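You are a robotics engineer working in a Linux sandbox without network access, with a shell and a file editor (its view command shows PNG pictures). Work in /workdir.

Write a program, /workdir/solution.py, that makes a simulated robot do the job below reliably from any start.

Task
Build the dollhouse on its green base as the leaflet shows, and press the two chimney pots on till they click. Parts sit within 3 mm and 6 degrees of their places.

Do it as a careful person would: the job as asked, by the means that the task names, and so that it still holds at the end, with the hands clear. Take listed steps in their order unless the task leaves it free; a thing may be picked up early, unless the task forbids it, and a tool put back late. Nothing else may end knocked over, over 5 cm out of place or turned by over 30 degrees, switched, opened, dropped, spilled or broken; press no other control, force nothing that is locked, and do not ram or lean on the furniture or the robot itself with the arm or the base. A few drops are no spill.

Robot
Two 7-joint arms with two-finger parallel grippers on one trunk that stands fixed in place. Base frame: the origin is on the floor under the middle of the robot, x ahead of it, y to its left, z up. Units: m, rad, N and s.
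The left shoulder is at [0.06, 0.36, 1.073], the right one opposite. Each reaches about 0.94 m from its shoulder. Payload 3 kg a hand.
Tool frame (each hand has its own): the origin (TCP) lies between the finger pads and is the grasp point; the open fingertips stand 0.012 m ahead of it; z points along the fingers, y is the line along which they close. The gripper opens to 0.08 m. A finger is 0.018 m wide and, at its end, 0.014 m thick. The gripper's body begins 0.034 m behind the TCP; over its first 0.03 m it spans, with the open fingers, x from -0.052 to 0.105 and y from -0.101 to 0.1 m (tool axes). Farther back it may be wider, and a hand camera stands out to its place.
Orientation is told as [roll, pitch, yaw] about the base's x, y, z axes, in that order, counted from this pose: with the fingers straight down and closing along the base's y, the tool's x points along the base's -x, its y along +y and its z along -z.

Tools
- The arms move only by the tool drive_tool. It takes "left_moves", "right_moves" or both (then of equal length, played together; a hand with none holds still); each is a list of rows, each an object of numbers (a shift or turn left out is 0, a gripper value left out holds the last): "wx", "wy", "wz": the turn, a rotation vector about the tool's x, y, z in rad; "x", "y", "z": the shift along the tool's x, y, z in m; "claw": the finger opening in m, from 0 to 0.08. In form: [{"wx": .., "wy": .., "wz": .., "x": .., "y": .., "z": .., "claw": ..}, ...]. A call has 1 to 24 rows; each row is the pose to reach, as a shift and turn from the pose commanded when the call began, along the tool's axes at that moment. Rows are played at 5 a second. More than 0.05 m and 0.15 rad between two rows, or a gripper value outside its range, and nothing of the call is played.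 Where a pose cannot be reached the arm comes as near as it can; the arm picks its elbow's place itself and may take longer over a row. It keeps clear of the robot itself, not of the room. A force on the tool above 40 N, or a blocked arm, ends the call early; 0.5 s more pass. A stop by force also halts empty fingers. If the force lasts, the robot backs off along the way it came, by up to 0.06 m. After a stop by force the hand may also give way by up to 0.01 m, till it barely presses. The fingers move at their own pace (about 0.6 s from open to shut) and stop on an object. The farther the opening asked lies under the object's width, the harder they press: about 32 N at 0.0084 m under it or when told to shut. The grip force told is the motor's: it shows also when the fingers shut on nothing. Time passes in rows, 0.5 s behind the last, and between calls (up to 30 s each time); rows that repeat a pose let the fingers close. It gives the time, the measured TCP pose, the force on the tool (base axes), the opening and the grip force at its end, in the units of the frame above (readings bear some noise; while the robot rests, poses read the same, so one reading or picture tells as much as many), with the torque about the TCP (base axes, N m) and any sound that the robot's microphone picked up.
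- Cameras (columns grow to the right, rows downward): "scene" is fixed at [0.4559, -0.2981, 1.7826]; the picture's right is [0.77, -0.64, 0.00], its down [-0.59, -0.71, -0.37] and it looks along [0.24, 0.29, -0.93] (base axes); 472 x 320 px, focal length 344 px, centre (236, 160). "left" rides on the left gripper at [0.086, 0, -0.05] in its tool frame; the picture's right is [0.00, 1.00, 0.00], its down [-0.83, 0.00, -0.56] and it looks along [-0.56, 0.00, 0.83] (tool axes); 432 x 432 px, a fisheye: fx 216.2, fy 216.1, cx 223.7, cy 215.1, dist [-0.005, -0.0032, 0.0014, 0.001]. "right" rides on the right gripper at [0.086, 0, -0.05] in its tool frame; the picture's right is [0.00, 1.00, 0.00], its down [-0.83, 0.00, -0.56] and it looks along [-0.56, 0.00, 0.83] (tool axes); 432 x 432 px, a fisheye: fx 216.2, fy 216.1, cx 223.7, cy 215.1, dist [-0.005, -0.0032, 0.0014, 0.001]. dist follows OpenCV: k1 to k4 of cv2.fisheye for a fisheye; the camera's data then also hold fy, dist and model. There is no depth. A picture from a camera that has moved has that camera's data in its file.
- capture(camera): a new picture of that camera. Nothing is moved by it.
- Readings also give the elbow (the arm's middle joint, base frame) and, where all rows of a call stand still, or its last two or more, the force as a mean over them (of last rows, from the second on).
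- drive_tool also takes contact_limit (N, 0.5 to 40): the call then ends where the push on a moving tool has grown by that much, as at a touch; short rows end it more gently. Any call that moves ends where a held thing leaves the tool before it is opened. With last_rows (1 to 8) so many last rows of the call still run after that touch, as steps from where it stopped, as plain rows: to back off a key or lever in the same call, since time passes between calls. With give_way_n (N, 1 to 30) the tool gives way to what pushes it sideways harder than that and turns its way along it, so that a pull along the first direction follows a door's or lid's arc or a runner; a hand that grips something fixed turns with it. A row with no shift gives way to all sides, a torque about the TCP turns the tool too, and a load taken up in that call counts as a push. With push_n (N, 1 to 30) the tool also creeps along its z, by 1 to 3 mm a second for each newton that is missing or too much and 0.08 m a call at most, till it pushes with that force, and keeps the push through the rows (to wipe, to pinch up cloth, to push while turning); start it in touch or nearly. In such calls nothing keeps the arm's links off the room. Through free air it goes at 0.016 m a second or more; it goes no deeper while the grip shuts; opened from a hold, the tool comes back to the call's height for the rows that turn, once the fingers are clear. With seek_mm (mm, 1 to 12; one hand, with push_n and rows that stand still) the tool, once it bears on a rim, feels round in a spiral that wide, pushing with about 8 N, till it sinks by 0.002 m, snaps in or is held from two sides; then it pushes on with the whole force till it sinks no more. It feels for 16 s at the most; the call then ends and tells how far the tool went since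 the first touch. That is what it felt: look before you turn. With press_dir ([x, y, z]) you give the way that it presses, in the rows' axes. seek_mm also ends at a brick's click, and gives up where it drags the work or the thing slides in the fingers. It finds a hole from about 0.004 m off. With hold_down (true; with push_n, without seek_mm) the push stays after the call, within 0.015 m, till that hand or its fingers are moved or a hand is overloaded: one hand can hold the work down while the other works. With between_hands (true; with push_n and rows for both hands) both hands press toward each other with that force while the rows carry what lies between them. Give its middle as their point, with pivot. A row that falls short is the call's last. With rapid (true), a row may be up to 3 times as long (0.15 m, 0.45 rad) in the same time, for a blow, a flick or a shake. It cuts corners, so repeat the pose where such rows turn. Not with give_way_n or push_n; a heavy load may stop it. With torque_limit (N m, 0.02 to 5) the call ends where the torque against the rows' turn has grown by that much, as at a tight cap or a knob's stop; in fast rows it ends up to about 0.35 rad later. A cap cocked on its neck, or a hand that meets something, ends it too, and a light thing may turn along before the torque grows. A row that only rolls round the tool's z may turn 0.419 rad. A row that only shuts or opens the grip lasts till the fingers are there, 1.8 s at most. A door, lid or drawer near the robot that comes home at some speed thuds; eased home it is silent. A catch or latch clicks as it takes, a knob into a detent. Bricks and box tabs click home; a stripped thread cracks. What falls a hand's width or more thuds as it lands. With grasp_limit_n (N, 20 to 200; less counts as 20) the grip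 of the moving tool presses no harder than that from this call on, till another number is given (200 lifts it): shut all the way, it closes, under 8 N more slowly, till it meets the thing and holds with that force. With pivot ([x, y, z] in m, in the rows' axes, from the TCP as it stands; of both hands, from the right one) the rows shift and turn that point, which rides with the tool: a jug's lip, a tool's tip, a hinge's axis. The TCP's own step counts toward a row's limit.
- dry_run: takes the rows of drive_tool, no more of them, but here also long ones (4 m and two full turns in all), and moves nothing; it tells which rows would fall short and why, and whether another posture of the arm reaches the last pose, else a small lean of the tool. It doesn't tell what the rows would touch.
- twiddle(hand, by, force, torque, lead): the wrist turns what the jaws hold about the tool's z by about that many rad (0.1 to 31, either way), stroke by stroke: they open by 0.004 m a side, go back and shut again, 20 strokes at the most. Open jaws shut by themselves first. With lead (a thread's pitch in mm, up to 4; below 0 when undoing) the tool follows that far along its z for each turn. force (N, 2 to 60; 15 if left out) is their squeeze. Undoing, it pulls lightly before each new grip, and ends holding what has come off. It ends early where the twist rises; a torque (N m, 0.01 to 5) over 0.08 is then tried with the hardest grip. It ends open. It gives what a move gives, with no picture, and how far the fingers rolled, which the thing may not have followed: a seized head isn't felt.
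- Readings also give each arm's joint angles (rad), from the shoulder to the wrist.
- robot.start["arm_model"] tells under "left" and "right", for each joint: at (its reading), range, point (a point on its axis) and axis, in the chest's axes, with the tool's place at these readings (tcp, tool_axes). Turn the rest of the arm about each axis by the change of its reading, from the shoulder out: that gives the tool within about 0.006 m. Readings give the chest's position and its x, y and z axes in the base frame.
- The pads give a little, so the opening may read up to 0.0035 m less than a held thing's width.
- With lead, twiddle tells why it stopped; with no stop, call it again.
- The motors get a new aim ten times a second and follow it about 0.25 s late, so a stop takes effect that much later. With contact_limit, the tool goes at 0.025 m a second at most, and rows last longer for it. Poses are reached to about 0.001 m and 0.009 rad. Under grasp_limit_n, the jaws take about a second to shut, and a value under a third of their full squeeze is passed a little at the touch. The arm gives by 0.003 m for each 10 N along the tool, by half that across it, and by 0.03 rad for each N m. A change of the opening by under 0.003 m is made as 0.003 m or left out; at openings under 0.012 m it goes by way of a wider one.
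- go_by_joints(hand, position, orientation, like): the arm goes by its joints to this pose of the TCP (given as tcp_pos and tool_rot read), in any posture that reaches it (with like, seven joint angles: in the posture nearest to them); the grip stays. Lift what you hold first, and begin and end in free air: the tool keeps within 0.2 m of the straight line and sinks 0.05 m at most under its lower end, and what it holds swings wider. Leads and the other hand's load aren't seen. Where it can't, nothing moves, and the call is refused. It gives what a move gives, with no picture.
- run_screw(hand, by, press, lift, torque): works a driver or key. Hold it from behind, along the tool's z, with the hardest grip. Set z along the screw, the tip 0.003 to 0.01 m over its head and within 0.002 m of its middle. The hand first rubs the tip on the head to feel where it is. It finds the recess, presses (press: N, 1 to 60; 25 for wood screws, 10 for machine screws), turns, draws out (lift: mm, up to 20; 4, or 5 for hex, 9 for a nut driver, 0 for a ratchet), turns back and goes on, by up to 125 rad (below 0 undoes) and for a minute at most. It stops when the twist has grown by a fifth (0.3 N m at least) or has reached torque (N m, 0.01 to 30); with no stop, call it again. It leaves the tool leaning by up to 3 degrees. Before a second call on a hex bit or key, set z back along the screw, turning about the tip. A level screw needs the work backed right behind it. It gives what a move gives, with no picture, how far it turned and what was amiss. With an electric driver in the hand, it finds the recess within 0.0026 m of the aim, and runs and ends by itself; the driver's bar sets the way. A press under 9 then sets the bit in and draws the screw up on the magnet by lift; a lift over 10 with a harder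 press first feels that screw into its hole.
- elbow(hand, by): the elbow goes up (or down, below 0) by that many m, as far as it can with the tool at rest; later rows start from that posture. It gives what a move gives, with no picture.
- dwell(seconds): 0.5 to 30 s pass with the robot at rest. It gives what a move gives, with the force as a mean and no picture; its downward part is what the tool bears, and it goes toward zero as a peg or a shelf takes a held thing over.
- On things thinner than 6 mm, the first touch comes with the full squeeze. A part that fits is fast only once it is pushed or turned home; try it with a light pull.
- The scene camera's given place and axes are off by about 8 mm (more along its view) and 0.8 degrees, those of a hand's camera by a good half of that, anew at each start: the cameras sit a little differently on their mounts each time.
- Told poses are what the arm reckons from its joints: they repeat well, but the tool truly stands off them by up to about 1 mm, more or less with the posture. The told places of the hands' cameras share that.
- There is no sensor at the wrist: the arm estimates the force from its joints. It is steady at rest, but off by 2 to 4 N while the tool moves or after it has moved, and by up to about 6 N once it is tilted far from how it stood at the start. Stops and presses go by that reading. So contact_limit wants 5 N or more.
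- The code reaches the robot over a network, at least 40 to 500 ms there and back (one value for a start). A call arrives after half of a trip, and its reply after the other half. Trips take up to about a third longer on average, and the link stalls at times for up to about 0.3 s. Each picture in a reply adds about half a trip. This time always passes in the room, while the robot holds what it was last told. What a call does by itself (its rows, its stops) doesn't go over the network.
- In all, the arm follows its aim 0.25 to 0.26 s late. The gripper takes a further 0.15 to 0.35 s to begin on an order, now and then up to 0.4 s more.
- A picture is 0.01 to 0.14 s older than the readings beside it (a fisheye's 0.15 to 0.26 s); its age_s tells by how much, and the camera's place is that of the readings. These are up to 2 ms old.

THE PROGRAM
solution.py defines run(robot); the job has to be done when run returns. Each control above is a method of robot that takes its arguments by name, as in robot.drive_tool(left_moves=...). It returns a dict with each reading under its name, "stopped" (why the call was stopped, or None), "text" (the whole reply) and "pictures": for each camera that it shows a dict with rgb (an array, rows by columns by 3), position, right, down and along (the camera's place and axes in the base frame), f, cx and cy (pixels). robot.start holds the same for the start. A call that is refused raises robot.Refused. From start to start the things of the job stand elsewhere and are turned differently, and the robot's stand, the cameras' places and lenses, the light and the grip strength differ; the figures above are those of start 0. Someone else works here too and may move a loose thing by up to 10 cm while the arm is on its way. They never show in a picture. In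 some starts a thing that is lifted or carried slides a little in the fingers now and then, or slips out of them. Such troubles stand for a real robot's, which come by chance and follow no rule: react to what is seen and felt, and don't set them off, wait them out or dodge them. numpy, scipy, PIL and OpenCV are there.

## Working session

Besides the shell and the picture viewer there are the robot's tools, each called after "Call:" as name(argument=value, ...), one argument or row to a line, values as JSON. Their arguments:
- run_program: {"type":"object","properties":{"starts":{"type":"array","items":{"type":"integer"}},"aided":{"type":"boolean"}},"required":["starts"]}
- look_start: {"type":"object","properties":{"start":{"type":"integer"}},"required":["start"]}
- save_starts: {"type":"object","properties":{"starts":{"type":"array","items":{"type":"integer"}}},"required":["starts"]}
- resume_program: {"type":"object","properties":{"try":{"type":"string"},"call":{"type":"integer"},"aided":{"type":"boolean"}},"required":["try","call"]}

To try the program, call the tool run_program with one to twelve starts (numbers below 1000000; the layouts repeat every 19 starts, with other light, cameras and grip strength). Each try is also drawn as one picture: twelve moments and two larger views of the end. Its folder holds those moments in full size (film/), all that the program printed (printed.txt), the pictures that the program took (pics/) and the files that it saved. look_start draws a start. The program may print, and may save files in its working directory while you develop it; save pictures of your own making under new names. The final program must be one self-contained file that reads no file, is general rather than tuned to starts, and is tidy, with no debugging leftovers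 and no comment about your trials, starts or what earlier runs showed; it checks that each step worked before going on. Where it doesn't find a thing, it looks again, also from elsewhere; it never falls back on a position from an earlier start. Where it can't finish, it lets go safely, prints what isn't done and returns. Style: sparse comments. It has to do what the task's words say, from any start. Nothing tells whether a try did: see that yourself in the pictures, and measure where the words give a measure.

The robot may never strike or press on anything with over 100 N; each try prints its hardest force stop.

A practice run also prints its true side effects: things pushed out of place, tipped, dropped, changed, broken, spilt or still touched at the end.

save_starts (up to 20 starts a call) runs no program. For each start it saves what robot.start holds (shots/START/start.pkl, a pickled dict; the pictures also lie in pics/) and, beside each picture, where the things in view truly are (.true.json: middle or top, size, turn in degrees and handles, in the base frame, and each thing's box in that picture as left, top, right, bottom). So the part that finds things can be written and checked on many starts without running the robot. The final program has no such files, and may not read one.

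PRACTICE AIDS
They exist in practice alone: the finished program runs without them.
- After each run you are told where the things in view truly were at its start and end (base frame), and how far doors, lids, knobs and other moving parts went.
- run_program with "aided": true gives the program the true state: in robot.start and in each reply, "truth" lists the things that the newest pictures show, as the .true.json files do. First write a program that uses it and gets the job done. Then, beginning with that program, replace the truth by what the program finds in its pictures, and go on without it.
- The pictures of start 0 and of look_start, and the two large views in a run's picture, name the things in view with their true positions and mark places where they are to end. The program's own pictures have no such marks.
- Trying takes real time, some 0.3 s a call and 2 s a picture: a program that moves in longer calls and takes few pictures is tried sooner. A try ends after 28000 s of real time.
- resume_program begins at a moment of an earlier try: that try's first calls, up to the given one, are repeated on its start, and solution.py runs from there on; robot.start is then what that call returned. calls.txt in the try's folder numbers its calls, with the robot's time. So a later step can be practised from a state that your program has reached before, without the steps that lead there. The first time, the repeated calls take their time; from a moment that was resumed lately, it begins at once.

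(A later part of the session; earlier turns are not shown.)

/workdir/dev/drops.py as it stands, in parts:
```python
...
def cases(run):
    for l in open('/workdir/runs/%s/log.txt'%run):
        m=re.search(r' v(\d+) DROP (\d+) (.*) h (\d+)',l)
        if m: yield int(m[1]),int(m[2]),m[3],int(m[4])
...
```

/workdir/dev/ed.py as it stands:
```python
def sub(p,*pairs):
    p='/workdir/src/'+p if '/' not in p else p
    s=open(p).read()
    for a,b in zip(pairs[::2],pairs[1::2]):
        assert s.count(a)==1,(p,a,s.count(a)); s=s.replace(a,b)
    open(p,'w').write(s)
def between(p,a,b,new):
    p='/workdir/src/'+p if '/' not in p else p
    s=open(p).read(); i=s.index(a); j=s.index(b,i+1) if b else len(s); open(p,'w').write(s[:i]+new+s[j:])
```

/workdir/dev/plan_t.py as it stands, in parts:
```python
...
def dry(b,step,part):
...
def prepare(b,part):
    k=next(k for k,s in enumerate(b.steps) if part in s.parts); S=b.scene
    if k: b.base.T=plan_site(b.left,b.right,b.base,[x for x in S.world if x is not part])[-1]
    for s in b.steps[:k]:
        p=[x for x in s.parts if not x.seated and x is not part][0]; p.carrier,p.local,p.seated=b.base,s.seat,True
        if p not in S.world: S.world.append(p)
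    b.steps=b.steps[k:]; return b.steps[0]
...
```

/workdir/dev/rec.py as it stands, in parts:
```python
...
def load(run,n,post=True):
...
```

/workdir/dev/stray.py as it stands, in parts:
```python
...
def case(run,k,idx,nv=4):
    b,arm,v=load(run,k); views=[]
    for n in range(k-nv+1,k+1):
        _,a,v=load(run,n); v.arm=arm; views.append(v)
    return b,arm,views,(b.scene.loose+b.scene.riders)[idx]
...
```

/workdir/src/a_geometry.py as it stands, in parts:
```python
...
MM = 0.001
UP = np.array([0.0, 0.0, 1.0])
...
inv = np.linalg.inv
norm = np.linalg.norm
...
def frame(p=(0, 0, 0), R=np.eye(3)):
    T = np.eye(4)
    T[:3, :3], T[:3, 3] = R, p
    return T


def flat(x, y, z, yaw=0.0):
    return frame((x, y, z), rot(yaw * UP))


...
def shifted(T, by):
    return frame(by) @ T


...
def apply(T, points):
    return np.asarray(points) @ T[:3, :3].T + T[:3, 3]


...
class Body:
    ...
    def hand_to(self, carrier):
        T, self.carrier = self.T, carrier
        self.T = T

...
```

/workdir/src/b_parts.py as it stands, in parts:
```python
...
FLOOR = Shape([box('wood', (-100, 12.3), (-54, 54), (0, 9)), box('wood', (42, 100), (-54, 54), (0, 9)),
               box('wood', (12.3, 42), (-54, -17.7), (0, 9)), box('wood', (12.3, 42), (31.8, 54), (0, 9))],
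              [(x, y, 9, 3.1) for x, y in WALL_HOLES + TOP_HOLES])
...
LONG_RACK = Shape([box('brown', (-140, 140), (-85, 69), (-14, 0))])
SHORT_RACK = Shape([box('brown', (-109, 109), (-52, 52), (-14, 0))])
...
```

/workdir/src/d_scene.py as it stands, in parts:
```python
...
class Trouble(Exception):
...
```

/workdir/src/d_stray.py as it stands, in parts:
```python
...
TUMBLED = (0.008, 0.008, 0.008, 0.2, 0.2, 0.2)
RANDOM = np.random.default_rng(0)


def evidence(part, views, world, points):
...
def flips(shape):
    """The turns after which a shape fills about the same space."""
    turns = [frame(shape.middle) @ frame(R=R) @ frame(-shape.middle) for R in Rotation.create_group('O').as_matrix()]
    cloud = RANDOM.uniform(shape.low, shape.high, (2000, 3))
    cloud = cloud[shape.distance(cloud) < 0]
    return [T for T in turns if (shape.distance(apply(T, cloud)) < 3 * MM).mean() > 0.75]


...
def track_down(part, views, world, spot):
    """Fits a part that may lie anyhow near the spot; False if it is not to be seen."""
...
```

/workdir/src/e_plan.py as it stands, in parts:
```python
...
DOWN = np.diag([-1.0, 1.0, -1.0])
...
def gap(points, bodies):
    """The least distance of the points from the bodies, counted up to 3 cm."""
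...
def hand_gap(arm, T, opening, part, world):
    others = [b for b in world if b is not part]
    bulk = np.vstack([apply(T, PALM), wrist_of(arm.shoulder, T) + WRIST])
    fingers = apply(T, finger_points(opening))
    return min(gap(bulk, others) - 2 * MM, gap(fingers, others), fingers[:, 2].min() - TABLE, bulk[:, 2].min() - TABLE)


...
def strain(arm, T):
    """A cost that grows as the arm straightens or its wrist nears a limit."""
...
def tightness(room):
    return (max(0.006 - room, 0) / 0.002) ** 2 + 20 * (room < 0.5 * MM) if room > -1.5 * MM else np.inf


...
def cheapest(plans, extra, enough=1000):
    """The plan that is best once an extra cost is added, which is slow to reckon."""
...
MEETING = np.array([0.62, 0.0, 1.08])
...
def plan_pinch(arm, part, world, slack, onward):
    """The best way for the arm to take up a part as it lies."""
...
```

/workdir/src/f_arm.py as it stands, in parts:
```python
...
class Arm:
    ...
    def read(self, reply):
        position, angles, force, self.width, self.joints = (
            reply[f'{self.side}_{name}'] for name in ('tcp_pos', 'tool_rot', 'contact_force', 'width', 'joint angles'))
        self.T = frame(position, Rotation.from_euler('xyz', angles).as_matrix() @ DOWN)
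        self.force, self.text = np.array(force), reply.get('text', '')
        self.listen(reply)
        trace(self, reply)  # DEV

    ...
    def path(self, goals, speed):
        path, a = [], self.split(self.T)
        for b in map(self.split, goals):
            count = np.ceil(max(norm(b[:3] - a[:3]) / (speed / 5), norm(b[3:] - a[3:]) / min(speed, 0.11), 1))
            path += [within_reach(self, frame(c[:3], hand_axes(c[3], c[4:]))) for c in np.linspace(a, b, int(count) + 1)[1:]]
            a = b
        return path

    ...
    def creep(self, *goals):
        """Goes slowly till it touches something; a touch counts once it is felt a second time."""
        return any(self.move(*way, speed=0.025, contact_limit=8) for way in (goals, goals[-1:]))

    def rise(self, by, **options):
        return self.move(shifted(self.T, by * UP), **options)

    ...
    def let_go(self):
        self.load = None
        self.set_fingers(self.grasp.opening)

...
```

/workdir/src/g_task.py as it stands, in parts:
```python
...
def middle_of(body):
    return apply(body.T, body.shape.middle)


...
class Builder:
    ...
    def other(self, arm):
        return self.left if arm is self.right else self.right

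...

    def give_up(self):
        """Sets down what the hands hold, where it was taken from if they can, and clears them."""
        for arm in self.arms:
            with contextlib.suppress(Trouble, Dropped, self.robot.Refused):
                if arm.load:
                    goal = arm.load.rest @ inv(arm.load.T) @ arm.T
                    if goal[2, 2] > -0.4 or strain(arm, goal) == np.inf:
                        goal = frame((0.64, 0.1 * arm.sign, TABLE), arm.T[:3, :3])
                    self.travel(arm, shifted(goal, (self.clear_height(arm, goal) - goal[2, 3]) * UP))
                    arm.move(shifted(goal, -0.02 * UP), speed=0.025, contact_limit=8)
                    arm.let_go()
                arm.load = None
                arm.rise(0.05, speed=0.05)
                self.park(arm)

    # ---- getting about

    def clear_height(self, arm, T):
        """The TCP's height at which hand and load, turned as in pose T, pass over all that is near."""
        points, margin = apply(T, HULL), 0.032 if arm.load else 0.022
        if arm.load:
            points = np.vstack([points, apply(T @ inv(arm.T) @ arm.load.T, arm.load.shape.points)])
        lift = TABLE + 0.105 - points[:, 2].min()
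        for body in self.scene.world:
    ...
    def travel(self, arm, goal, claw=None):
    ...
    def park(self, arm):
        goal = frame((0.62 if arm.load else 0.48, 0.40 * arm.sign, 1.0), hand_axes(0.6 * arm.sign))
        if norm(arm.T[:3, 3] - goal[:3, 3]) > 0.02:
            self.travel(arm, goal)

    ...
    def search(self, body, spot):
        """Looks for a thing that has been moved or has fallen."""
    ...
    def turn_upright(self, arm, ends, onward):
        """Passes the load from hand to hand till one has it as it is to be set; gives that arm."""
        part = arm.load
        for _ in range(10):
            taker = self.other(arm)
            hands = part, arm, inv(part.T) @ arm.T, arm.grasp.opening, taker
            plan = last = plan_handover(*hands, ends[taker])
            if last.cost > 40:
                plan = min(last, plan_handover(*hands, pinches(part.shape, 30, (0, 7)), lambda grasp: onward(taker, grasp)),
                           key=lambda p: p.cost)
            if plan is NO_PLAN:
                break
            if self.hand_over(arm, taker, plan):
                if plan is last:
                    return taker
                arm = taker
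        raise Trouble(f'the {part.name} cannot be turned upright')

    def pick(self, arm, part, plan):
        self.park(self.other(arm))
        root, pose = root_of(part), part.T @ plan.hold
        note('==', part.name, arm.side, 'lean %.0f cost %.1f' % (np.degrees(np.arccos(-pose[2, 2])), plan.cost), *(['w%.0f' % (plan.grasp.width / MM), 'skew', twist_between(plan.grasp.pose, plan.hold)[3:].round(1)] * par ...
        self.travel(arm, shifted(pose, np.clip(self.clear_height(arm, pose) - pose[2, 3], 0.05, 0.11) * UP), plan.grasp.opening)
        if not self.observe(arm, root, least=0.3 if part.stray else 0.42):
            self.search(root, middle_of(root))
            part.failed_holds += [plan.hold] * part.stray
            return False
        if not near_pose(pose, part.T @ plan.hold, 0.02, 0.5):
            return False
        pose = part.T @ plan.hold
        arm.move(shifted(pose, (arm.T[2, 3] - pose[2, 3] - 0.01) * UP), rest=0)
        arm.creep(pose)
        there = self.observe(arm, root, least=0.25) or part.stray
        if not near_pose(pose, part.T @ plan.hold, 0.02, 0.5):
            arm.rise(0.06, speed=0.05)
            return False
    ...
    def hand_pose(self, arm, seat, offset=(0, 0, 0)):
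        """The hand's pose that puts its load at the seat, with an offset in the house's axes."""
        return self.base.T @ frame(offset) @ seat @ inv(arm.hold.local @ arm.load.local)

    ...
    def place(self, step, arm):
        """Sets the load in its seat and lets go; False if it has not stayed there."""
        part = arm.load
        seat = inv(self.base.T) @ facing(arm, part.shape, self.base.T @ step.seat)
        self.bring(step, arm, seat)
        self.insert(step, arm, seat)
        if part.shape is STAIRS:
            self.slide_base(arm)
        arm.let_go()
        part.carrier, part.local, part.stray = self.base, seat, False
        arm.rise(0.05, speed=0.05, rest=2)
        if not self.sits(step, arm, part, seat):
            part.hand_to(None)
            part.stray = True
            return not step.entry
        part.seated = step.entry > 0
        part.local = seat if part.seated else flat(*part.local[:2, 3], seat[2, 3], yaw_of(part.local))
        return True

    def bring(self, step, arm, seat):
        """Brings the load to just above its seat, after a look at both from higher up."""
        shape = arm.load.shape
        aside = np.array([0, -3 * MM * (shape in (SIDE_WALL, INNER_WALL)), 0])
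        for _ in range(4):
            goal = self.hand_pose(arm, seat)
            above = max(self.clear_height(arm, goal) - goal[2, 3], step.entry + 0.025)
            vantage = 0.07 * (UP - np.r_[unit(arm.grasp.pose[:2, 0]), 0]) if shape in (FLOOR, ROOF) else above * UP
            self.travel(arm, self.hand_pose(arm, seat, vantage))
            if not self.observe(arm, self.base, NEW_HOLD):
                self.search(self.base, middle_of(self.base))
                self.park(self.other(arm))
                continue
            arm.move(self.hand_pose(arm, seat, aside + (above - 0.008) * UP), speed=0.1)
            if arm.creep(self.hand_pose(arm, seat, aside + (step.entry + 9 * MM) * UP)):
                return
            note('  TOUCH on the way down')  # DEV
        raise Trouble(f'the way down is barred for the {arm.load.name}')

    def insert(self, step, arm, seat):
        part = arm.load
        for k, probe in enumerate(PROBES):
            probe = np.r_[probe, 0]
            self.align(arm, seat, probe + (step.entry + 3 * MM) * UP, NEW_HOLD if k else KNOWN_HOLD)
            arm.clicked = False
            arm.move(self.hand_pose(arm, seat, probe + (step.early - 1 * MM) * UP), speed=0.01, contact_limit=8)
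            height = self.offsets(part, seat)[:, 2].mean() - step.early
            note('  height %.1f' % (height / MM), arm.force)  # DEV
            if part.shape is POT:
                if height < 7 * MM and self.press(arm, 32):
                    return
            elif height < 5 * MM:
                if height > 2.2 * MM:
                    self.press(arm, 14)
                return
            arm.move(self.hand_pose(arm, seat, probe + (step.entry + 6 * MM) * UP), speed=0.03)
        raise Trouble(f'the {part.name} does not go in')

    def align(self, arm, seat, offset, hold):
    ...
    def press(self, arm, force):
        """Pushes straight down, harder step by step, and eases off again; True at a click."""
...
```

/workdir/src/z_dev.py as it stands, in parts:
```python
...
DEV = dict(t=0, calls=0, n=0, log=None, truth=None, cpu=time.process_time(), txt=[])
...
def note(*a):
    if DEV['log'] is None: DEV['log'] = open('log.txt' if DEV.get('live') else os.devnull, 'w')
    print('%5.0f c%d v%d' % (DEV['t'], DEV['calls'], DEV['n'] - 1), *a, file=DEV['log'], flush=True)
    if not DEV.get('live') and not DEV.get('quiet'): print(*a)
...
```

View /workdir/v/a.png

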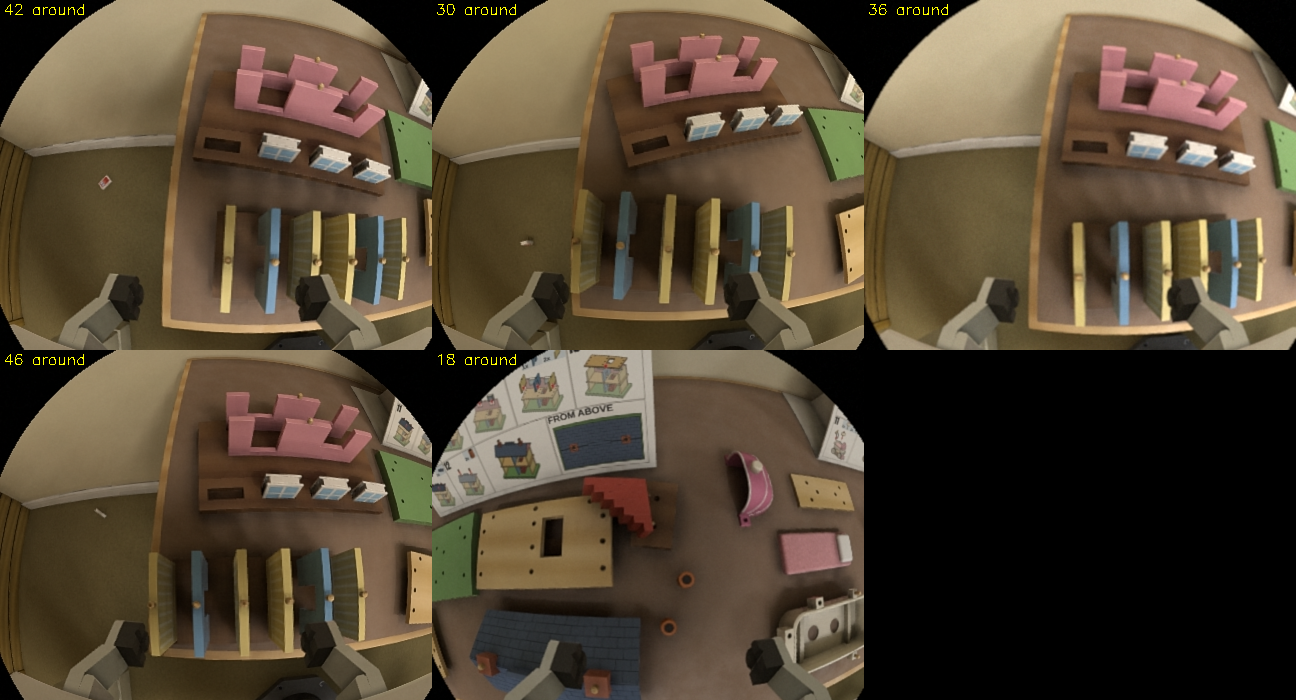

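```bash
cd /workdir; cat > /tmp/e.py <<'EOF'
import sys; sys.path.insert(0,'dev')
from ed import *
s=open('src/e_plan.py').read().rstrip('\n')+'''


def plan_rest(arm, part, world):
    """A hand pose that lays the load low on a flat top, clear of other things."""
    held, shape, plans = inv(part.T) @ arm.T, part.shape, []
    tops = [b for b in world if b.shape in (FLOOR, LONG_RACK, SHORT_RACK) and not (b.carrier or b.stray)]
    for top, x, yaw, R in itertools.product(tops, (-0.06, -0.03, 0, 0.03, 0.06), np.arange(3) * np.pi / 6, RIGHT_ANGLES):
        spot, height = apply(top.T, (x, 0, top.shape.high[2])), -((shape.corners - shape.middle) @ R[2]).min()
        T = flat(*spot + (height + MM) * UP, yaw) @ frame(R=R) @ frame(-shape.middle) @ held
        if T[2, 2] < -0.3:
            plans.append((100 * height + 6 * T[2, 2] + 20 * norm(spot[:2] - MEETING[:2]) + strain(arm, T), top, T))

    def crowding(top, T):
        room = gap(apply(T @ inv(held), shape.points), [b for b in world if b not in (top, part)])
        return tightness(min(room, hand_gap(arm, T, arm.grasp.opening, part, world))) - room / 0.005 + 6

    return cheapest(plans, crowding, 20).hold


'''
open('src/e_plan.py','w').write(s)
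sub('d_stray.py','for R in Rotation.create_group(\'O\').as_matrix()]','for R in RIGHT_ANGLES]','RANDOM = np.random.default_rng(0)\n','RANDOM = np.random.default_rng(0)\nRIGHT_ANGLES = Rotation.create_group(\'O\').as_matrix()\n')
between('g_task.py','    def give_up','    # ---- getting about','''    def lay_down(self, arm):
        """Lays the load on a clear top, or else where it was taken from."""
        part, goal = arm.load, plan_rest(arm, arm.load, self.scene.world)
        if goal is None:
            goal = frame(apply(part.rest, part.shape.middle) - middle_of(part) + arm.T[:3, 3] - 0.05 * UP, arm.T[:3, :3])
        note('  LAY DOWN', goal[:3, 3].round(3), goal[:3, 2].round(2))  # DEV
        self.park(self.other(arm))
        self.travel(arm, shifted(goal, (self.clear_height(arm, goal) - goal[2, 3]) * UP))
        arm.creep(shifted(goal, -3 * MM * UP))
        arm.let_go()
        part.hand_to(None)
        part.stray = True
        arm.rise(0.05, speed=0.05)

    def start_over(self, arm):
        part = arm.load
        self.lay_down(arm)
        self.search(part, middle_of(part))

    def give_up(self):
        for arm in self.arms:
            with contextlib.suppress(Trouble, Dropped, self.robot.Refused):
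                if arm.load:
                    self.lay_down(arm)
            arm.load = None
        for arm in self.arms:
            with contextlib.suppress(Trouble, self.robot.Refused):
                arm.rise(0.03, speed=0.05)
                self.park(arm)

''')
sub('g_task.py','''        raise Trouble(f'the {part.name} cannot be turned upright')
''','''        return self.start_over(arm)
''','''        self.bring(step, arm, seat)
        self.insert(step, arm, seat)
''','''        if not (self.bring(step, arm, seat) and self.insert(step, arm, seat)):
            self.start_over(arm)
            return False
''','''            if arm.creep(self.hand_pose(arm, seat, aside + (step.entry + 9 * MM) * UP)):
                return
''','''            if arm.creep(self.hand_pose(arm, seat, aside + (step.entry + 9 * MM) * UP)):
                return True
''','''        raise Trouble(f'the way down is barred for the {arm.load.name}')
''','''        return False
''','''                if height < 7 * MM and self.press(arm, 32):
                    return
''','''                if height < 7 * MM and self.press(arm, 32):
                    return True
''','''                    self.press(arm, 14)
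                return
''','''                    self.press(arm, 14)
                return True
''','''        raise Trouble(f'the {part.name} does not go in')
''','''        return False
''')
EOF
python /tmp/e.py; python build.py; cd dev; cat > /tmp/x.py <<'EOF'
import sys; sys.path.insert(0,'/workdir/dev')
from plan_t import *
run='020_start302'; k,idx,name,h=next(cases(run))
b,arm,views,part=case(run,k,idx); W=[x for x in b.scene.world if x is not part]
ok=track_down(part,views,W,middle_of(part)[:2]); b.scene.world=W+[part]; part.stray=True; step=prepare(b,part)
p=plan_pinch(b.right,part,b.scene.world,0,lambda g:0); R=b.right; R.T=part.T@p.hold; R.grasp=p.grasp; t=time.time()
T=plan_rest(R,part,b.scene.world); print(T.round(2),time.time()-t); part.T=T@inv(p.hold); print(part.T.round(2))
b.start_over=lambda a:print('over'); print(dry(b,step,part))
EOF
python /tmp/x.py; cd ..; python build.py dev/inject.py
```

```text
1839 lines
[[ 0.75 -0.5   0.43  0.67]
 [-0.43 -0.87 -0.25 -0.  ]
 [ 0.5   0.   -0.87  0.77]
 [ 0.    0.    0.    1.  ]] 0.14964509010314941
[[ 0.    0.5  -0.87  0.68]
 [-0.    0.87  0.5  -0.  ]
 [ 1.   -0.    0.    0.76]
 [ 0.    0.    0.    1.  ]]
left 3.8 w63 [5. 0. 2.] skew 0.0 > 0.6 w26 [ 0. 19. 50.] 6s
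1865 lines
```

Call:
run_program(
  starts=[600,601,602,603,604,605,606,607,608,609,610,611],
)

```text
start 600: the program ran to its end; ended at 402 s after 128 calls; force stops 0; side effects: none; picture: runs/025_start600/film.png
truly, at the start (base frame, m): house base middle [0.839, -0.026, 0.729], turned -81.0 degrees; staircase middle [0.844, -0.451, 0.764], turned -92.0 degrees; door wall middle [0.82, 0.289, 0.769], turned -90.0 degrees; toy door middle [0.758, 0.392, 0.756], turned -90.0 degrees; toy window middle [0.758, 0.324, 0.746], turned -90.0 degrees; side wall middle [0.629, 0.414, 0.769], turned 9.0 degrees; inner wall middle [0.635, 0.376, 0.769], turned 9.0 degrees; side wall middle [0.641, 0.339, 0.769], turned 9.0 degrees; house floor middle [0.65, 0.001, 0.742], turned -96.0 degrees; window wall middle [0.87, 0.289, 0.769], turned -90.0 degrees; toy window middle [0.757, 0.256, 0.746], turned -90.0 degrees; toy window middle [0.757, 0.188, 0.746], turned -90.0 degrees; side wall middle [0.648, 0.301, 0.769], turned 9.0 degrees; inner wall middle [0.654, 0.264, 0.769], turned 9.0 degrees; side wall middle [0.66, 0.226, 0.769], turned 9.0 degrees; house floor middle [0.83, -0.278, 0.742], turned -91.0 degrees
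truly, at the end (base frame, m): house base middle [0.839, -0.026, 0.729], turned -81.0 degrees; staircase middle [0.948, -0.519, 0.733], turned -169.0 degrees; door wall middle [0.82, 0.289, 0.769], turned -90.0 degrees; toy door middle [0.758, 0.392, 0.756], turned -90.0 degrees; toy window middle [0.758, 0.324, 0.746], turned -90.0 degrees; side wall middle [0.629, 0.414, 0.769], turned 9.0 degrees; inner wall middle [0.635, 0.376, 0.769], turned 9.0 degrees; side wall middle [0.641, 0.339, 0.769], turned 9.0 degrees; house floor middle [0.65, 0.001, 0.742], turned -96.0 degrees; window wall middle [0.87, 0.289, 0.769], turned -90.0 degrees; toy window middle [0.757, 0.256, 0.746], turned -90.0 degrees; toy window middle [0.757, 0.188, 0.746], turned -90.0 degrees; side wall middle [0.648, 0.301, 0.769], turned 9.0 degrees; inner wall middle [0.654, 0.264, 0.769], turned 9.0 degrees; side wall middle [0.66, 0.226, 0.769], turned 9.0 degrees; house floor middle [0.83, -0.278, 0.742], turned -91.0 degrees
Stopped: no grasp on the staircase is in reach 18

start 601: the program ran to its end; ended at 389 s after 142 calls; force stops 0; side effects: none; picture: runs/025_start601/film.png
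truly, at the start (base frame, m): house base middle [0.835, -0.024, 0.729], turned -92.0 degrees; staircase middle [0.86, -0.435, 0.764], turned -101.0 degrees; door wall middle [0.819, 0.284, 0.769], turned -88.0 degrees; toy door middle [0.752, 0.383, 0.756], turned -88.0 degrees; toy window middle [0.755, 0.315, 0.746], turned -88.0 degrees; side wall middle [0.629, 0.379, 0.769], turned 4.0 degrees; inner wall middle [0.632, 0.341, 0.769], turned 4.0 degrees; side wall middle [0.634, 0.303, 0.769], turned 4.0 degrees; house floor middle [0.663, 0.008, 0.742], turned -91.0 degrees; window wall middle [0.869, 0.285, 0.769], turned -88.0 degrees; toy window middle [0.757, 0.247, 0.746], turned -88.0 degrees; toy window middle [0.759, 0.179, 0.746], turned -88.0 degrees; side wall middle [0.637, 0.265, 0.769], turned 4.0 degrees; inner wall middle [0.64, 0.228, 0.769], turned 4.0 degrees; side wall middle [0.643, 0.19, 0.769], turned 4.0 degrees; house floor middle [0.819, -0.27, 0.742], turned -102.0 degrees
truly, at the end (base frame, m): house base middle [0.79, 0.024, 0.729], turned -92.0 degrees; staircase middle [0.787, -0.003, 0.768], turned -91.0 degrees; door wall middle [0.837, 0.023, 0.773], turned -92.0 degrees; toy door middle [0.839, 0.071, 0.776], turned -92.0 degrees; toy window middle [0.755, 0.315, 0.746], turned -88.0 degrees; side wall middle [0.629, 0.379, 0.769], turned 4.0 degrees; inner wall middle [0.632, 0.341, 0.769], turned 4.0 degrees; side wall middle [0.634, 0.303, 0.769], turned 4.0 degrees; house floor middle [0.663, 0.008, 0.742], turned -91.0 degrees; window wall middle [0.869, 0.285, 0.769], turned -88.0 degrees; toy window middle [0.757, 0.247, 0.746], turned -88.0 degrees; toy window middle [0.759, 0.179, 0.746], turned -88.0 degrees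; side wall middle [0.637, 0.265, 0.769], turned 4.0 degrees; inner wall middle [0.64, 0.228, 0.769], turned 4.0 degrees; side wall middle [0.643, 0.19, 0.769], turned 4.0 degrees; house floor middle [0.819, -0.27, 0.742], turned -102.0 degrees
Stopped: the door is not to be found 16

start 602: the program ran to its end; ended at 1352 s after 537 calls; force stops 0; side effects: none; picture: runs/025_start602/film.png
truly, at the start (base frame, m): house base middle [0.82, -0.013, 0.729], turned -89.0 degrees; staircase middle [0.847, -0.428, 0.764], turned -94.0 degrees; door wall middle [0.862, 0.289, 0.769], turned -86.0 degrees; toy door middle [0.793, 0.387, 0.756], turned -86.0 degrees; toy window middle [0.797, 0.319, 0.746], turned -86.0 degrees; side wall middle [0.615, 0.368, 0.769], turned 4.0 degrees; inner wall middle [0.618, 0.33, 0.769], turned 4.0 degrees; side wall middle [0.62, 0.292, 0.769], turned 4.0 degrees; house floor middle [0.648, 0.016, 0.742], turned -95.0 degrees; window wall middle [0.912, 0.292, 0.769], turned -86.0 degrees; toy window middle [0.801, 0.251, 0.746], turned -86.0 degrees; toy window middle [0.806, 0.183, 0.746], turned -86.0 degrees; side wall middle [0.622, 0.255, 0.769], turned 4.0 degrees; inner wall middle [0.625, 0.217, 0.769], turned 4.0 degrees; side wall middle [0.627, 0.179, 0.769], turned 4.0 degrees; house floor middle [0.779, -0.273, 0.742], turned -85.0 degrees
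truly, at the end (base frame, m): house base middle [0.776, 0.029, 0.729], turned -96.0 degrees; staircase middle [0.772, 0.002, 0.768], turned -95.0 degrees; door wall middle [0.823, 0.024, 0.773], turned -96.0 degrees; toy window middle [0.828, 0.073, 0.865], turned -96.0 degrees; side wall middle [0.615, 0.368, 0.769], turned 3.0 degrees; inner wall middle [0.618, 0.33, 0.769], turned 3.0 degrees; side wall middle [0.62, 0.292, 0.769], turned 3.0 degrees; house floor middle [0.776, 0.029, 0.812], turned -96.0 degrees; window wall middle [0.822, 0.025, 0.852], turned -96.0 degrees; toy window middle [0.968, 0.318, 0.727], turned 39.0 degrees; toy window middle [0.818, -0.024, 0.786], turned 84.0 degrees; side wall middle [0.782, 0.12, 0.773], turned -6.0 degrees; inner wall middle [0.773, 0.029, 0.773], turned -6.0 degrees; side wall middle [0.764, -0.061, 0.773], turned -6.0 degrees; house floor middle [0.775, -0.256, 0.742], turned -76.0 degrees; house roof middle [0.631, -0.268, 0.767], turned -93.0 degrees
Stopped: no grasp on the window is in reach 8

start 603: the program ran to its end; ended at 499 s after 177 calls; force stops 0; side effects: none; picture: runs/025_start603/film.png
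truly, at the start (base frame, m): house base middle [0.835, -0.022, 0.729], turned -81.0 degrees; staircase middle [0.86, -0.437, 0.764], turned -98.0 degrees; door wall middle [0.852, 0.28, 0.769], turned -78.0 degrees; toy door middle [0.769, 0.367, 0.756], turned -78.0 degrees; toy window middle [0.784, 0.3, 0.746], turned -78.0 degrees; side wall middle [0.659, 0.422, 0.769], turned -11.0 degrees; inner wall middle [0.652, 0.384, 0.769], turned -11.0 degrees; side wall middle [0.644, 0.347, 0.769], turned -11.0 degrees; house floor middle [0.644, 0.089, 0.742], turned -93.0 degrees; window wall middle [0.901, 0.291, 0.769], turned -78.0 degrees; toy window middle [0.798, 0.234, 0.746], turned -78.0 degrees; toy window middle [0.812, 0.167, 0.746], turned -78.0 degrees; side wall middle [0.637, 0.31, 0.769], turned -11.0 degrees; inner wall middle [0.629, 0.273, 0.769], turned -11.0 degrees; side wall middle [0.622, 0.236, 0.769], turned -11.0 degrees; house floor middle [0.846, -0.264, 0.742], turned -80.0 degrees
truly, at the end (base frame, m): house base middle [0.774, 0.012, 0.729], turned -104.0 degrees; staircase middle [0.766, -0.014, 0.768], turned -103.0 degrees; door wall middle [0.804, 0.028, 0.742], turned -98.0 degrees; toy door middle [0.769, 0.367, 0.756], turned -78.0 degrees; toy window middle [0.784, 0.3, 0.746], turned -78.0 degrees; side wall middle [0.659, 0.422, 0.769], turned -11.0 degrees; inner wall middle [0.652, 0.384, 0.769], turned -11.0 degrees; side wall middle [0.644, 0.347, 0.769], turned -11.0 degrees; house floor middle [0.644, 0.089, 0.742], turned -93.0 degrees; window wall middle [0.901, 0.291, 0.769], turned -78.0 degrees; toy window middle [0.798, 0.234, 0.746], turned -78.0 degrees; toy window middle [0.745, 0.069, 0.745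], turned -104.0 degrees; side wall middle [0.637, 0.31, 0.769], turned -11.0 degrees; inner wall middle [0.629, 0.273, 0.769], turned -11.0 degrees; side wall middle [0.622, 0.236, 0.769], turned -11.0 degrees; house floor middle [0.846, -0.264, 0.742], turned -80.0 degrees
Stopped: no grasp on the door wall is in reach 17

start 604: the program ran to its end; ended at 1898 s after 738 calls; force stops 1, the hardest at 40 N; side effects: none; picture: runs/025_start604/film.png
truly, at the start (base frame, m): house base middle [0.806, -0.026, 0.729], turned -83.0 degrees; staircase middle [0.865, -0.42, 0.764], turned -82.0 degrees; door wall middle [0.862, 0.302, 0.769], turned -92.0 degrees; toy door middle [0.804, 0.407, 0.756], turned -92.0 degrees; toy window middle [0.801, 0.339, 0.746], turned -92.0 degrees; side wall middle [0.623, 0.399, 0.769], turned 25.0 degrees; inner wall middle [0.639, 0.365, 0.769], turned 25.0 degrees; side wall middle [0.655, 0.331, 0.769], turned 25.0 degrees; house floor middle [0.634, -0.029, 0.742], turned -88.0 degrees; window wall middle [0.912, 0.3, 0.769], turned -92.0 degrees; toy window middle [0.798, 0.271, 0.746], turned -92.0 degrees; toy window middle [0.795, 0.203, 0.746], turned -92.0 degrees; side wall middle [0.671, 0.296, 0.769], turned 25.0 degrees; inner wall middle [0.687, 0.262, 0.769], turned 25.0 degrees; side wall middle [0.703, 0.227, 0.769], turned 25.0 degrees; house floor middle [0.834, -0.27, 0.742], turned -87.0 degrees
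truly, at the end (base frame, m): house base middle [0.758, 0.044, 0.729], turned -89.0 degrees; staircase middle [0.757, 0.018, 0.768], turned -89.0 degrees; door wall middle [0.805, 0.046, 0.773], turned -89.0 degrees; side wall middle [0.618, 0.407, 0.769], turned 26.0 degrees; inner wall middle [0.638, 0.366, 0.769], turned 25.0 degrees; side wall middle [0.647, 0.346, 0.769], turned 25.0 degrees; house floor middle [0.759, 0.044, 0.812], turned -89.0 degrees; side wall middle [0.753, 0.135, 0.773], turned 1.0 degrees; inner wall middle [0.755, 0.045, 0.773], turned -179.0 degrees; side wall middle [0.757, -0.047, 0.773], turned 2.0 degrees; house floor middle [0.834, -0.27, 0.742], turned -87.0 degrees; house roof middle [0.636, -0.278, 0.767], turned -83.0 degrees; chimney pot middle [0.729, -0.473, 0.732], turned -123.0 degrees; chimney pot middle [0.794, -0.435, 0.732], turned -98.0 degrees; wall holder middle [0.659, 0.32, 0.727], turned -65.0 degrees; board rest middle [0.636, -0.278, 0.729], turned -83.0 degrees
Stopped: the side wall is not to be found 7

start 605: the program ran to its end; ended at 442 s after 171 calls; force stops 0; side effects: none; picture: runs/025_start605/film.png
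truly, at the start (base frame, m): house base middle [0.828, 0.007, 0.729], turned -92.0 degrees; staircase middle [0.88, -0.465, 0.764], turned -80.0 degrees; door wall middle [0.835, 0.292, 0.769], turned -96.0 degrees; toy door middle [0.783, 0.4, 0.756], turned -96.0 degrees; toy window middle [0.776, 0.332, 0.746], turned -96.0 degrees; side wall middle [0.648, 0.387, 0.769], turned 0.0 degrees; inner wall middle [0.648, 0.349, 0.769], turned 0.0 degrees; side wall middle [0.648, 0.311, 0.769], turned 0.0 degrees; house floor middle [0.683, -0.036, 0.742], turned -90.0 degrees; window wall middle [0.884, 0.287, 0.769], turned -96.0 degrees; toy window middle [0.769, 0.264, 0.746], turned -96.0 degrees; toy window middle [0.762, 0.197, 0.746], turned -96.0 degrees; side wall middle [0.647, 0.273, 0.769], turned 0.0 degrees; inner wall middle [0.647, 0.235, 0.769], turned 0.0 degrees; side wall middle [0.647, 0.197, 0.769], turned 0.0 degrees; house floor middle [0.811, -0.262, 0.742], turned -98.0 degrees
truly, at the end (base frame, m): house base middle [0.813, 0.031, 0.729], turned -93.0 degrees; staircase middle [0.81, 0.004, 0.768], turned -92.0 degrees; door wall middle [0.86, 0.029, 0.773], turned -93.0 degrees; toy door middle [0.862, 0.077, 0.776], turned -93.0 degrees; toy window middle [0.776, 0.332, 0.746], turned -96.0 degrees; side wall middle [0.648, 0.387, 0.769], turned 0.0 degrees; inner wall middle [0.648, 0.349, 0.769], turned 0.0 degrees; side wall middle [0.648, 0.311, 0.769], turned 0.0 degrees; house floor middle [0.683, -0.036, 0.742], turned -90.0 degrees; window wall middle [0.893, 0.286, 0.769], turned -96.0 degrees; toy window middle [0.769, 0.265, 0.746], turned -96.0 degrees; toy window middle [0.762, 0.197, 0.746], turned -96.0 degrees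; side wall middle [0.647, 0.273, 0.769], turned 0.0 degrees; inner wall middle [0.647, 0.235, 0.769], turned 0.0 degrees; side wall middle [0.647, 0.197, 0.769], turned 0.0 degrees; house floor middle [0.811, -0.262, 0.742], turned -98.0 degrees
Stopped: the door is not to be found 16

start 606: the program ran to its end; ended at 490 s after 186 calls; force stops 0; side effects: none; picture: runs/025_start606/film.png
truly, at the start (base frame, m): house base middle [0.813, -0.033, 0.729], turned -86.0 degrees; staircase middle [0.842, -0.424, 0.764], turned -103.0 degrees; door wall middle [0.84, 0.301, 0.769], turned -90.0 degrees; toy door middle [0.777, 0.403, 0.756], turned -90.0 degrees; toy window middle [0.777, 0.335, 0.746], turned -90.0 degrees; side wall middle [0.644, 0.418, 0.769], turned -4.0 degrees; inner wall middle [0.642, 0.38, 0.769], turned -4.0 degrees; side wall middle [0.639, 0.342, 0.769], turned -4.0 degrees; house floor middle [0.633, 0.066, 0.742], turned -70.0 degrees; window wall middle [0.89, 0.301, 0.769], turned -90.0 degrees; toy window middle [0.777, 0.267, 0.746], turned -90.0 degrees; toy window middle [0.778, 0.199, 0.746], turned -90.0 degrees; side wall middle [0.637, 0.304, 0.769], turned -4.0 degrees; inner wall middle [0.634, 0.266, 0.769], turned -4.0 degrees; side wall middle [0.632, 0.228, 0.769], turned -4.0 degrees; house floor middle [0.814, -0.27, 0.742], turned -93.0 degrees
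truly, at the end (base frame, m): house base middle [0.79, 0.043, 0.729], turned -91.0 degrees; staircase middle [0.788, 0.016, 0.768], turned -90.0 degrees; door wall middle [0.837, 0.043, 0.773], turned -91.0 degrees; toy door middle [0.838, 0.091, 0.776], turned -91.0 degrees; toy window middle [0.778, 0.334, 0.746], turned -90.0 degrees; side wall middle [0.644, 0.418, 0.769], turned -4.0 degrees; inner wall middle [0.642, 0.38, 0.769], turned -4.0 degrees; side wall middle [0.639, 0.342, 0.769], turned -4.0 degrees; house floor middle [0.633, 0.066, 0.742], turned -70.0 degrees; window wall middle [0.891, 0.3, 0.769], turned -90.0 degrees; toy window middle [0.778, 0.266, 0.746], turned -90.0 degrees; toy window middle [0.778, 0.198, 0.746], turned -90.0 degrees; side wall middle [0.637, 0.304, 0.769], turned -4.0 degrees; inner wall middle [0.634, 0.266, 0.769], turned -4.0 degrees; side wall middle [0.632, 0.228, 0.769], turned -4.0 degrees; house floor middle [0.814, -0.27, 0.742], turned -93.0 degrees
Stopped: the door is not to be found 16

start 607: the program ran to its end; ended at 1522 s after 532 calls; force stops 0; side effects: none; picture: runs/025_start607/film.png
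truly, at the start (base frame, m): house base middle [0.822, -0.02, 0.729], turned -77.0 degrees; staircase middle [0.835, -0.459, 0.764], turned -82.0 degrees; door wall middle [0.855, 0.285, 0.769], turned -74.0 degrees; toy door middle [0.766, 0.365, 0.756], turned -74.0 degrees; toy window middle [0.785, 0.3, 0.746], turned -74.0 degrees; side wall middle [0.644, 0.424, 0.769], turned -4.0 degrees; inner wall middle [0.641, 0.386, 0.769], turned -4.0 degrees; side wall middle [0.639, 0.348, 0.769], turned -4.0 degrees; house floor middle [0.645, -0.018, 0.742], turned -79.0 degrees; window wall middle [0.903, 0.3, 0.769], turned -74.0 degrees; toy window middle [0.804, 0.235, 0.746], turned -74.0 degrees; toy window middle [0.823, 0.17, 0.746], turned -74.0 degrees; side wall middle [0.637, 0.31, 0.769], turned -4.0 degrees; inner wall middle [0.634, 0.273, 0.769], turned -4.0 degrees; side wall middle [0.632, 0.235, 0.769], turned -4.0 degrees; house floor middle [0.835, -0.265, 0.742], turned -84.0 degrees
truly, at the end (base frame, m): house base middle [0.787, 0.012, 0.729], turned -90.0 degrees; staircase middle [0.785, -0.015, 0.768], turned -90.0 degrees; door wall middle [0.834, 0.013, 0.773], turned -90.0 degrees; toy window middle [0.835, 0.06, 0.865], turned -90.0 degrees; side wall middle [0.644, 0.424, 0.769], turned -4.0 degrees; inner wall middle [0.642, 0.386, 0.769], turned -4.0 degrees; side wall middle [0.664, 0.132, 0.724], turned 82.0 degrees; house floor middle [0.788, 0.013, 0.812], turned -90.0 degrees; window wall middle [0.834, 0.012, 0.852], turned -90.0 degrees; toy window middle [0.834, -0.036, 0.865], turned 90.0 degrees; toy window middle [0.835, -0.035, 0.786], turned -90.0 degrees; side wall middle [0.784, 0.103, 0.773], turned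 0.0 degrees; inner wall middle [0.784, 0.012, 0.773], turned 0.0 degrees; side wall middle [0.784, -0.079, 0.773], turned 1.0 degrees; house floor middle [0.835, -0.265, 0.742], turned -84.0 degrees; house roof middle [0.645, -0.264, 0.767], turned -88.0 degrees
Stopped: no grasp on the side wall is in reach 7

start 608: the program did not end by itself; ended at 133 s after 51 calls; force stops 0; side effects: none; picture: runs/025_start608/film.png
truly, at the start (base frame, m): house base middle [0.821, -0.037, 0.729], turned -92.0 degrees; staircase middle [0.894, -0.455, 0.764], turned -87.0 degrees; door wall middle [0.845, 0.292, 0.769], turned -92.0 degrees; toy door middle [0.786, 0.396, 0.756], turned -92.0 degrees; toy window middle [0.784, 0.328, 0.746], turned -92.0 degrees; side wall middle [0.638, 0.399, 0.769], turned 4.0 degrees; inner wall middle [0.64, 0.361, 0.769], turned 4.0 degrees; side wall middle [0.643, 0.323, 0.769], turned 4.0 degrees; house floor middle [0.66, -0.05, 0.742], turned -95.0 degrees; window wall middle [0.895, 0.291, 0.769], turned -92.0 degrees; toy window middle [0.781, 0.261, 0.746], turned -92.0 degrees; toy window middle [0.779, 0.193, 0.746], turned -92.0 degrees; side wall middle [0.645, 0.285, 0.769], turned 4.0 degrees; inner wall middle [0.648, 0.247, 0.769], turned 4.0 degrees; side wall middle [0.65, 0.209, 0.769], turned 4.0 degrees; house floor middle [0.817, -0.265, 0.742], turned -90.0 degrees
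truly, at the end (base frame, m): house base middle [0.821, -0.037, 0.729], turned -92.0 degrees; staircase middle [0.894, -0.391, 0.733], turned 4.0 degrees; door wall middle [0.845, 0.292, 0.769], turned -92.0 degrees; toy door middle [0.786, 0.396, 0.756], turned -92.0 degrees; toy window middle [0.784, 0.328, 0.746], turned -92.0 degrees; side wall middle [0.638, 0.399, 0.769], turned 4.0 degrees; inner wall middle [0.64, 0.361, 0.769], turned 4.0 degrees; side wall middle [0.643, 0.323, 0.769], turned 4.0 degrees; house floor middle [0.66, -0.05, 0.742], turned -95.0 degrees; window wall middle [0.895, 0.291, 0.769], turned -92.0 degrees; toy window middle [0.781, 0.261, 0.746], turned -92.0 degrees; toy window middle [0.779, 0.193, 0.746], turned -92.0 degrees; side wall middle [0.645, 0.285, 0.769], turned 4.0 degrees; inner wall middle [0.648, 0.247, 0.769], turned 4.0 degrees; side wall middle [0.65, 0.209, 0.769], turned 4.0 degrees; house floor middle [0.817, -0.265, 0.742], turned -90.0 degrees

start 609: the program ran to its end; ended at 543 s after 190 calls; force stops 0; side effects: none; picture: runs/025_start609/film.png
truly, at the start (base frame, m): house base middle [0.813, -0.012, 0.729], turned -87.0 degrees; staircase middle [0.891, -0.451, 0.764], turned -126.0 degrees; door wall middle [0.825, 0.273, 0.769], turned -86.0 degrees; toy door middle [0.755, 0.37, 0.756], turned -86.0 degrees; toy window middle [0.759, 0.302, 0.746], turned -86.0 degrees; side wall middle [0.619, 0.43, 0.769], turned 3.0 degrees; inner wall middle [0.621, 0.392, 0.769], turned 3.0 degrees; side wall middle [0.623, 0.354, 0.769], turned 3.0 degrees; house floor middle [0.625, -0.004, 0.742], turned -96.0 degrees; window wall middle [0.875, 0.277, 0.769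], turned -86.0 degrees; toy window middle [0.764, 0.235, 0.746], turned -86.0 degrees; toy window middle [0.769, 0.167, 0.746], turned -86.0 degrees; side wall middle [0.625, 0.316, 0.769], turned 3.0 degrees; inner wall middle [0.627, 0.278, 0.769], turned 3.0 degrees; side wall middle [0.629, 0.24, 0.769], turned 3.0 degrees; house floor middle [0.83, -0.262, 0.742], turned -87.0 degrees
truly, at the end (base frame, m): house base middle [0.756, 0.01, 0.729], turned -97.0 degrees; staircase middle [0.751, -0.016, 0.768], turned -97.0 degrees; door wall middle [0.803, 0.004, 0.773], turned -97.0 degrees; toy door middle [0.814, 0.233, 0.741], turned -173.0 degrees; toy window middle [0.759, 0.302, 0.746], turned -86.0 degrees; side wall middle [0.619, 0.43, 0.769], turned 3.0 degrees; inner wall middle [0.621, 0.392, 0.769], turned 3.0 degrees; side wall middle [0.623, 0.354, 0.769], turned 3.0 degrees; house floor middle [0.625, -0.004, 0.742], turned -96.0 degrees; window wall middle [0.875, 0.277, 0.769], turned -86.0 degrees; toy window middle [0.764, 0.235, 0.746], turned -86.0 degrees; toy window middle [0.769, 0.167, 0.746], turned -86.0 degrees; side wall middle [0.625, 0.316, 0.769], turned 3.0 degrees; inner wall middle [0.627, 0.278, 0.769], turned 3.0 degrees; side wall middle [0.629, 0.24, 0.769], turned 3.0 degrees; house floor middle [0.83, -0.262, 0.742], turned -87.0 degrees
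Stopped: the door is not to be found 16

start 610: the program ran to its end; ended at 432 s after 160 calls; force stops 0; side effects: none; picture: runs/025_start610/film.png
truly, at the start (base frame, m): house base middle [0.815, -0.023, 0.729], turned -94.0 degrees; staircase middle [0.849, -0.452, 0.764], turned -90.0 degrees; door wall middle [0.835, 0.303, 0.769], turned -93.0 degrees; toy door middle [0.777, 0.408, 0.756], turned -93.0 degrees; toy window middle [0.773, 0.34, 0.746], turned -93.0 degrees; side wall middle [0.621, 0.402, 0.769], turned 14.0 degrees; inner wall middle [0.631, 0.365, 0.769], turned 14.0 degrees; side wall middle [0.64, 0.328, 0.769], turned 14.0 degrees; house floor middle [0.625, 0.03, 0.742], turned -102.0 degrees; window wall middle [0.885, 0.3, 0.769], turned -93.0 degrees; toy window middle [0.77, 0.272, 0.746], turned -93.0 degrees; toy window middle [0.767, 0.204, 0.746], turned -93.0 degrees; side wall middle [0.649, 0.291, 0.769], turned 14.0 degrees; inner wall middle [0.659, 0.254, 0.769], turned 14.0 degrees; side wall middle [0.668, 0.217, 0.769], turned 14.0 degrees; house floor middle [0.821, -0.259, 0.742], turned -86.0 degrees
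truly, at the end (base frame, m): house base middle [0.75, 0.023, 0.729], turned -101.0 degrees; staircase middle [0.744, -0.003, 0.768], turned -101.0 degrees; door wall middle [0.797, 0.014, 0.773], turned -101.0 degrees; toy door middle [0.684, 0.034, 0.754], turned -106.0 degrees; toy window middle [0.773, 0.34, 0.746], turned -93.0 degrees; side wall middle [0.621, 0.402, 0.769], turned 14.0 degrees; inner wall middle [0.631, 0.365, 0.769], turned 14.0 degrees; side wall middle [0.64, 0.328, 0.769], turned 14.0 degrees; house floor middle [0.625, 0.03, 0.742], turned -103.0 degrees; window wall middle [0.885, 0.3, 0.769], turned -93.0 degrees; toy window middle [0.77, 0.272, 0.746], turned -93.0 degrees; toy window middle [0.767, 0.204, 0.746], turned -93.0 degrees; side wall middle [0.649, 0.291, 0.769], turned 14.0 degrees; inner wall middle [0.659, 0.254, 0.769], turned 14.0 degrees; side wall middle [0.668, 0.217, 0.769], turned 14.0 degrees; house floor middle [0.821, -0.259, 0.742], turned -86.0 degrees
Stopped: the door is not to be found 16

start 611: the program ran to its end; ended at 919 s after 390 calls; force stops 0; side effects: none; picture: runs/025_start611/film.png
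truly, at the start (base frame, m): house base middle [0.804, -0.037, 0.729], turned -91.0 degrees; staircase middle [0.837, -0.437, 0.764], turned -90.0 degrees; door wall middle [0.845, 0.289, 0.769], turned -90.0 degrees; toy door middle [0.782, 0.391, 0.756], turned -90.0 degrees; toy window middle [0.782, 0.323, 0.746], turned -90.0 degrees; side wall middle [0.629, 0.335, 0.769], turned 12.0 degrees; inner wall middle [0.637, 0.298, 0.769], turned 12.0 degrees; side wall middle [0.645, 0.26, 0.769], turned 12.0 degrees; house floor middle [0.618, -0.015, 0.742], turned -97.0 degrees; window wall middle [0.895, 0.289, 0.769], turned -90.0 degrees; toy window middle [0.782, 0.255, 0.746], turned -90.0 degrees; toy window middle [0.782, 0.187, 0.746], turned -90.0 degrees; side wall middle [0.653, 0.223, 0.769], turned 12.0 degrees; inner wall middle [0.661, 0.186, 0.769], turned 12.0 degrees; side wall middle [0.67, 0.149, 0.769], turned 12.0 degrees; house floor middle [0.823, -0.272, 0.742], turned -89.0 degrees
truly, at the end (base frame, m): house base middle [0.749, 0.018, 0.729], turned -98.0 degrees; staircase middle [0.743, -0.008, 0.768], turned -98.0 degrees; door wall middle [0.795, 0.011, 0.773], turned -98.0 degrees; toy door middle [0.802, 0.058, 0.776], turned -98.0 degrees; toy window middle [0.781, 0.322, 0.746], turned -90.0 degrees; side wall middle [0.629, 0.334, 0.769], turned 12.0 degrees; inner wall middle [0.637, 0.297, 0.769], turned 12.0 degrees; side wall middle [0.645, 0.26, 0.769], turned 12.0 degrees; house floor middle [0.749, 0.018, 0.813], turned -98.0 degrees; window wall middle [0.932, 0.3, 0.734], turned -90.0 degrees; toy window middle [0.781, 0.254, 0.746], turned -91.0 degrees; toy window middle [0.787, -0.036, 0.786], turned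 82.0 degrees; side wall middle [0.759, 0.109, 0.773], turned -9.0 degrees; inner wall middle [0.746, 0.019, 0.773], turned -8.0 degrees; side wall middle [0.732, -0.071, 0.773], turned -8.0 degrees; house floor middle [0.823, -0.272, 0.742], turned -89.0 degrees
Stopped: no grasp on the window wall is in reach 10
```

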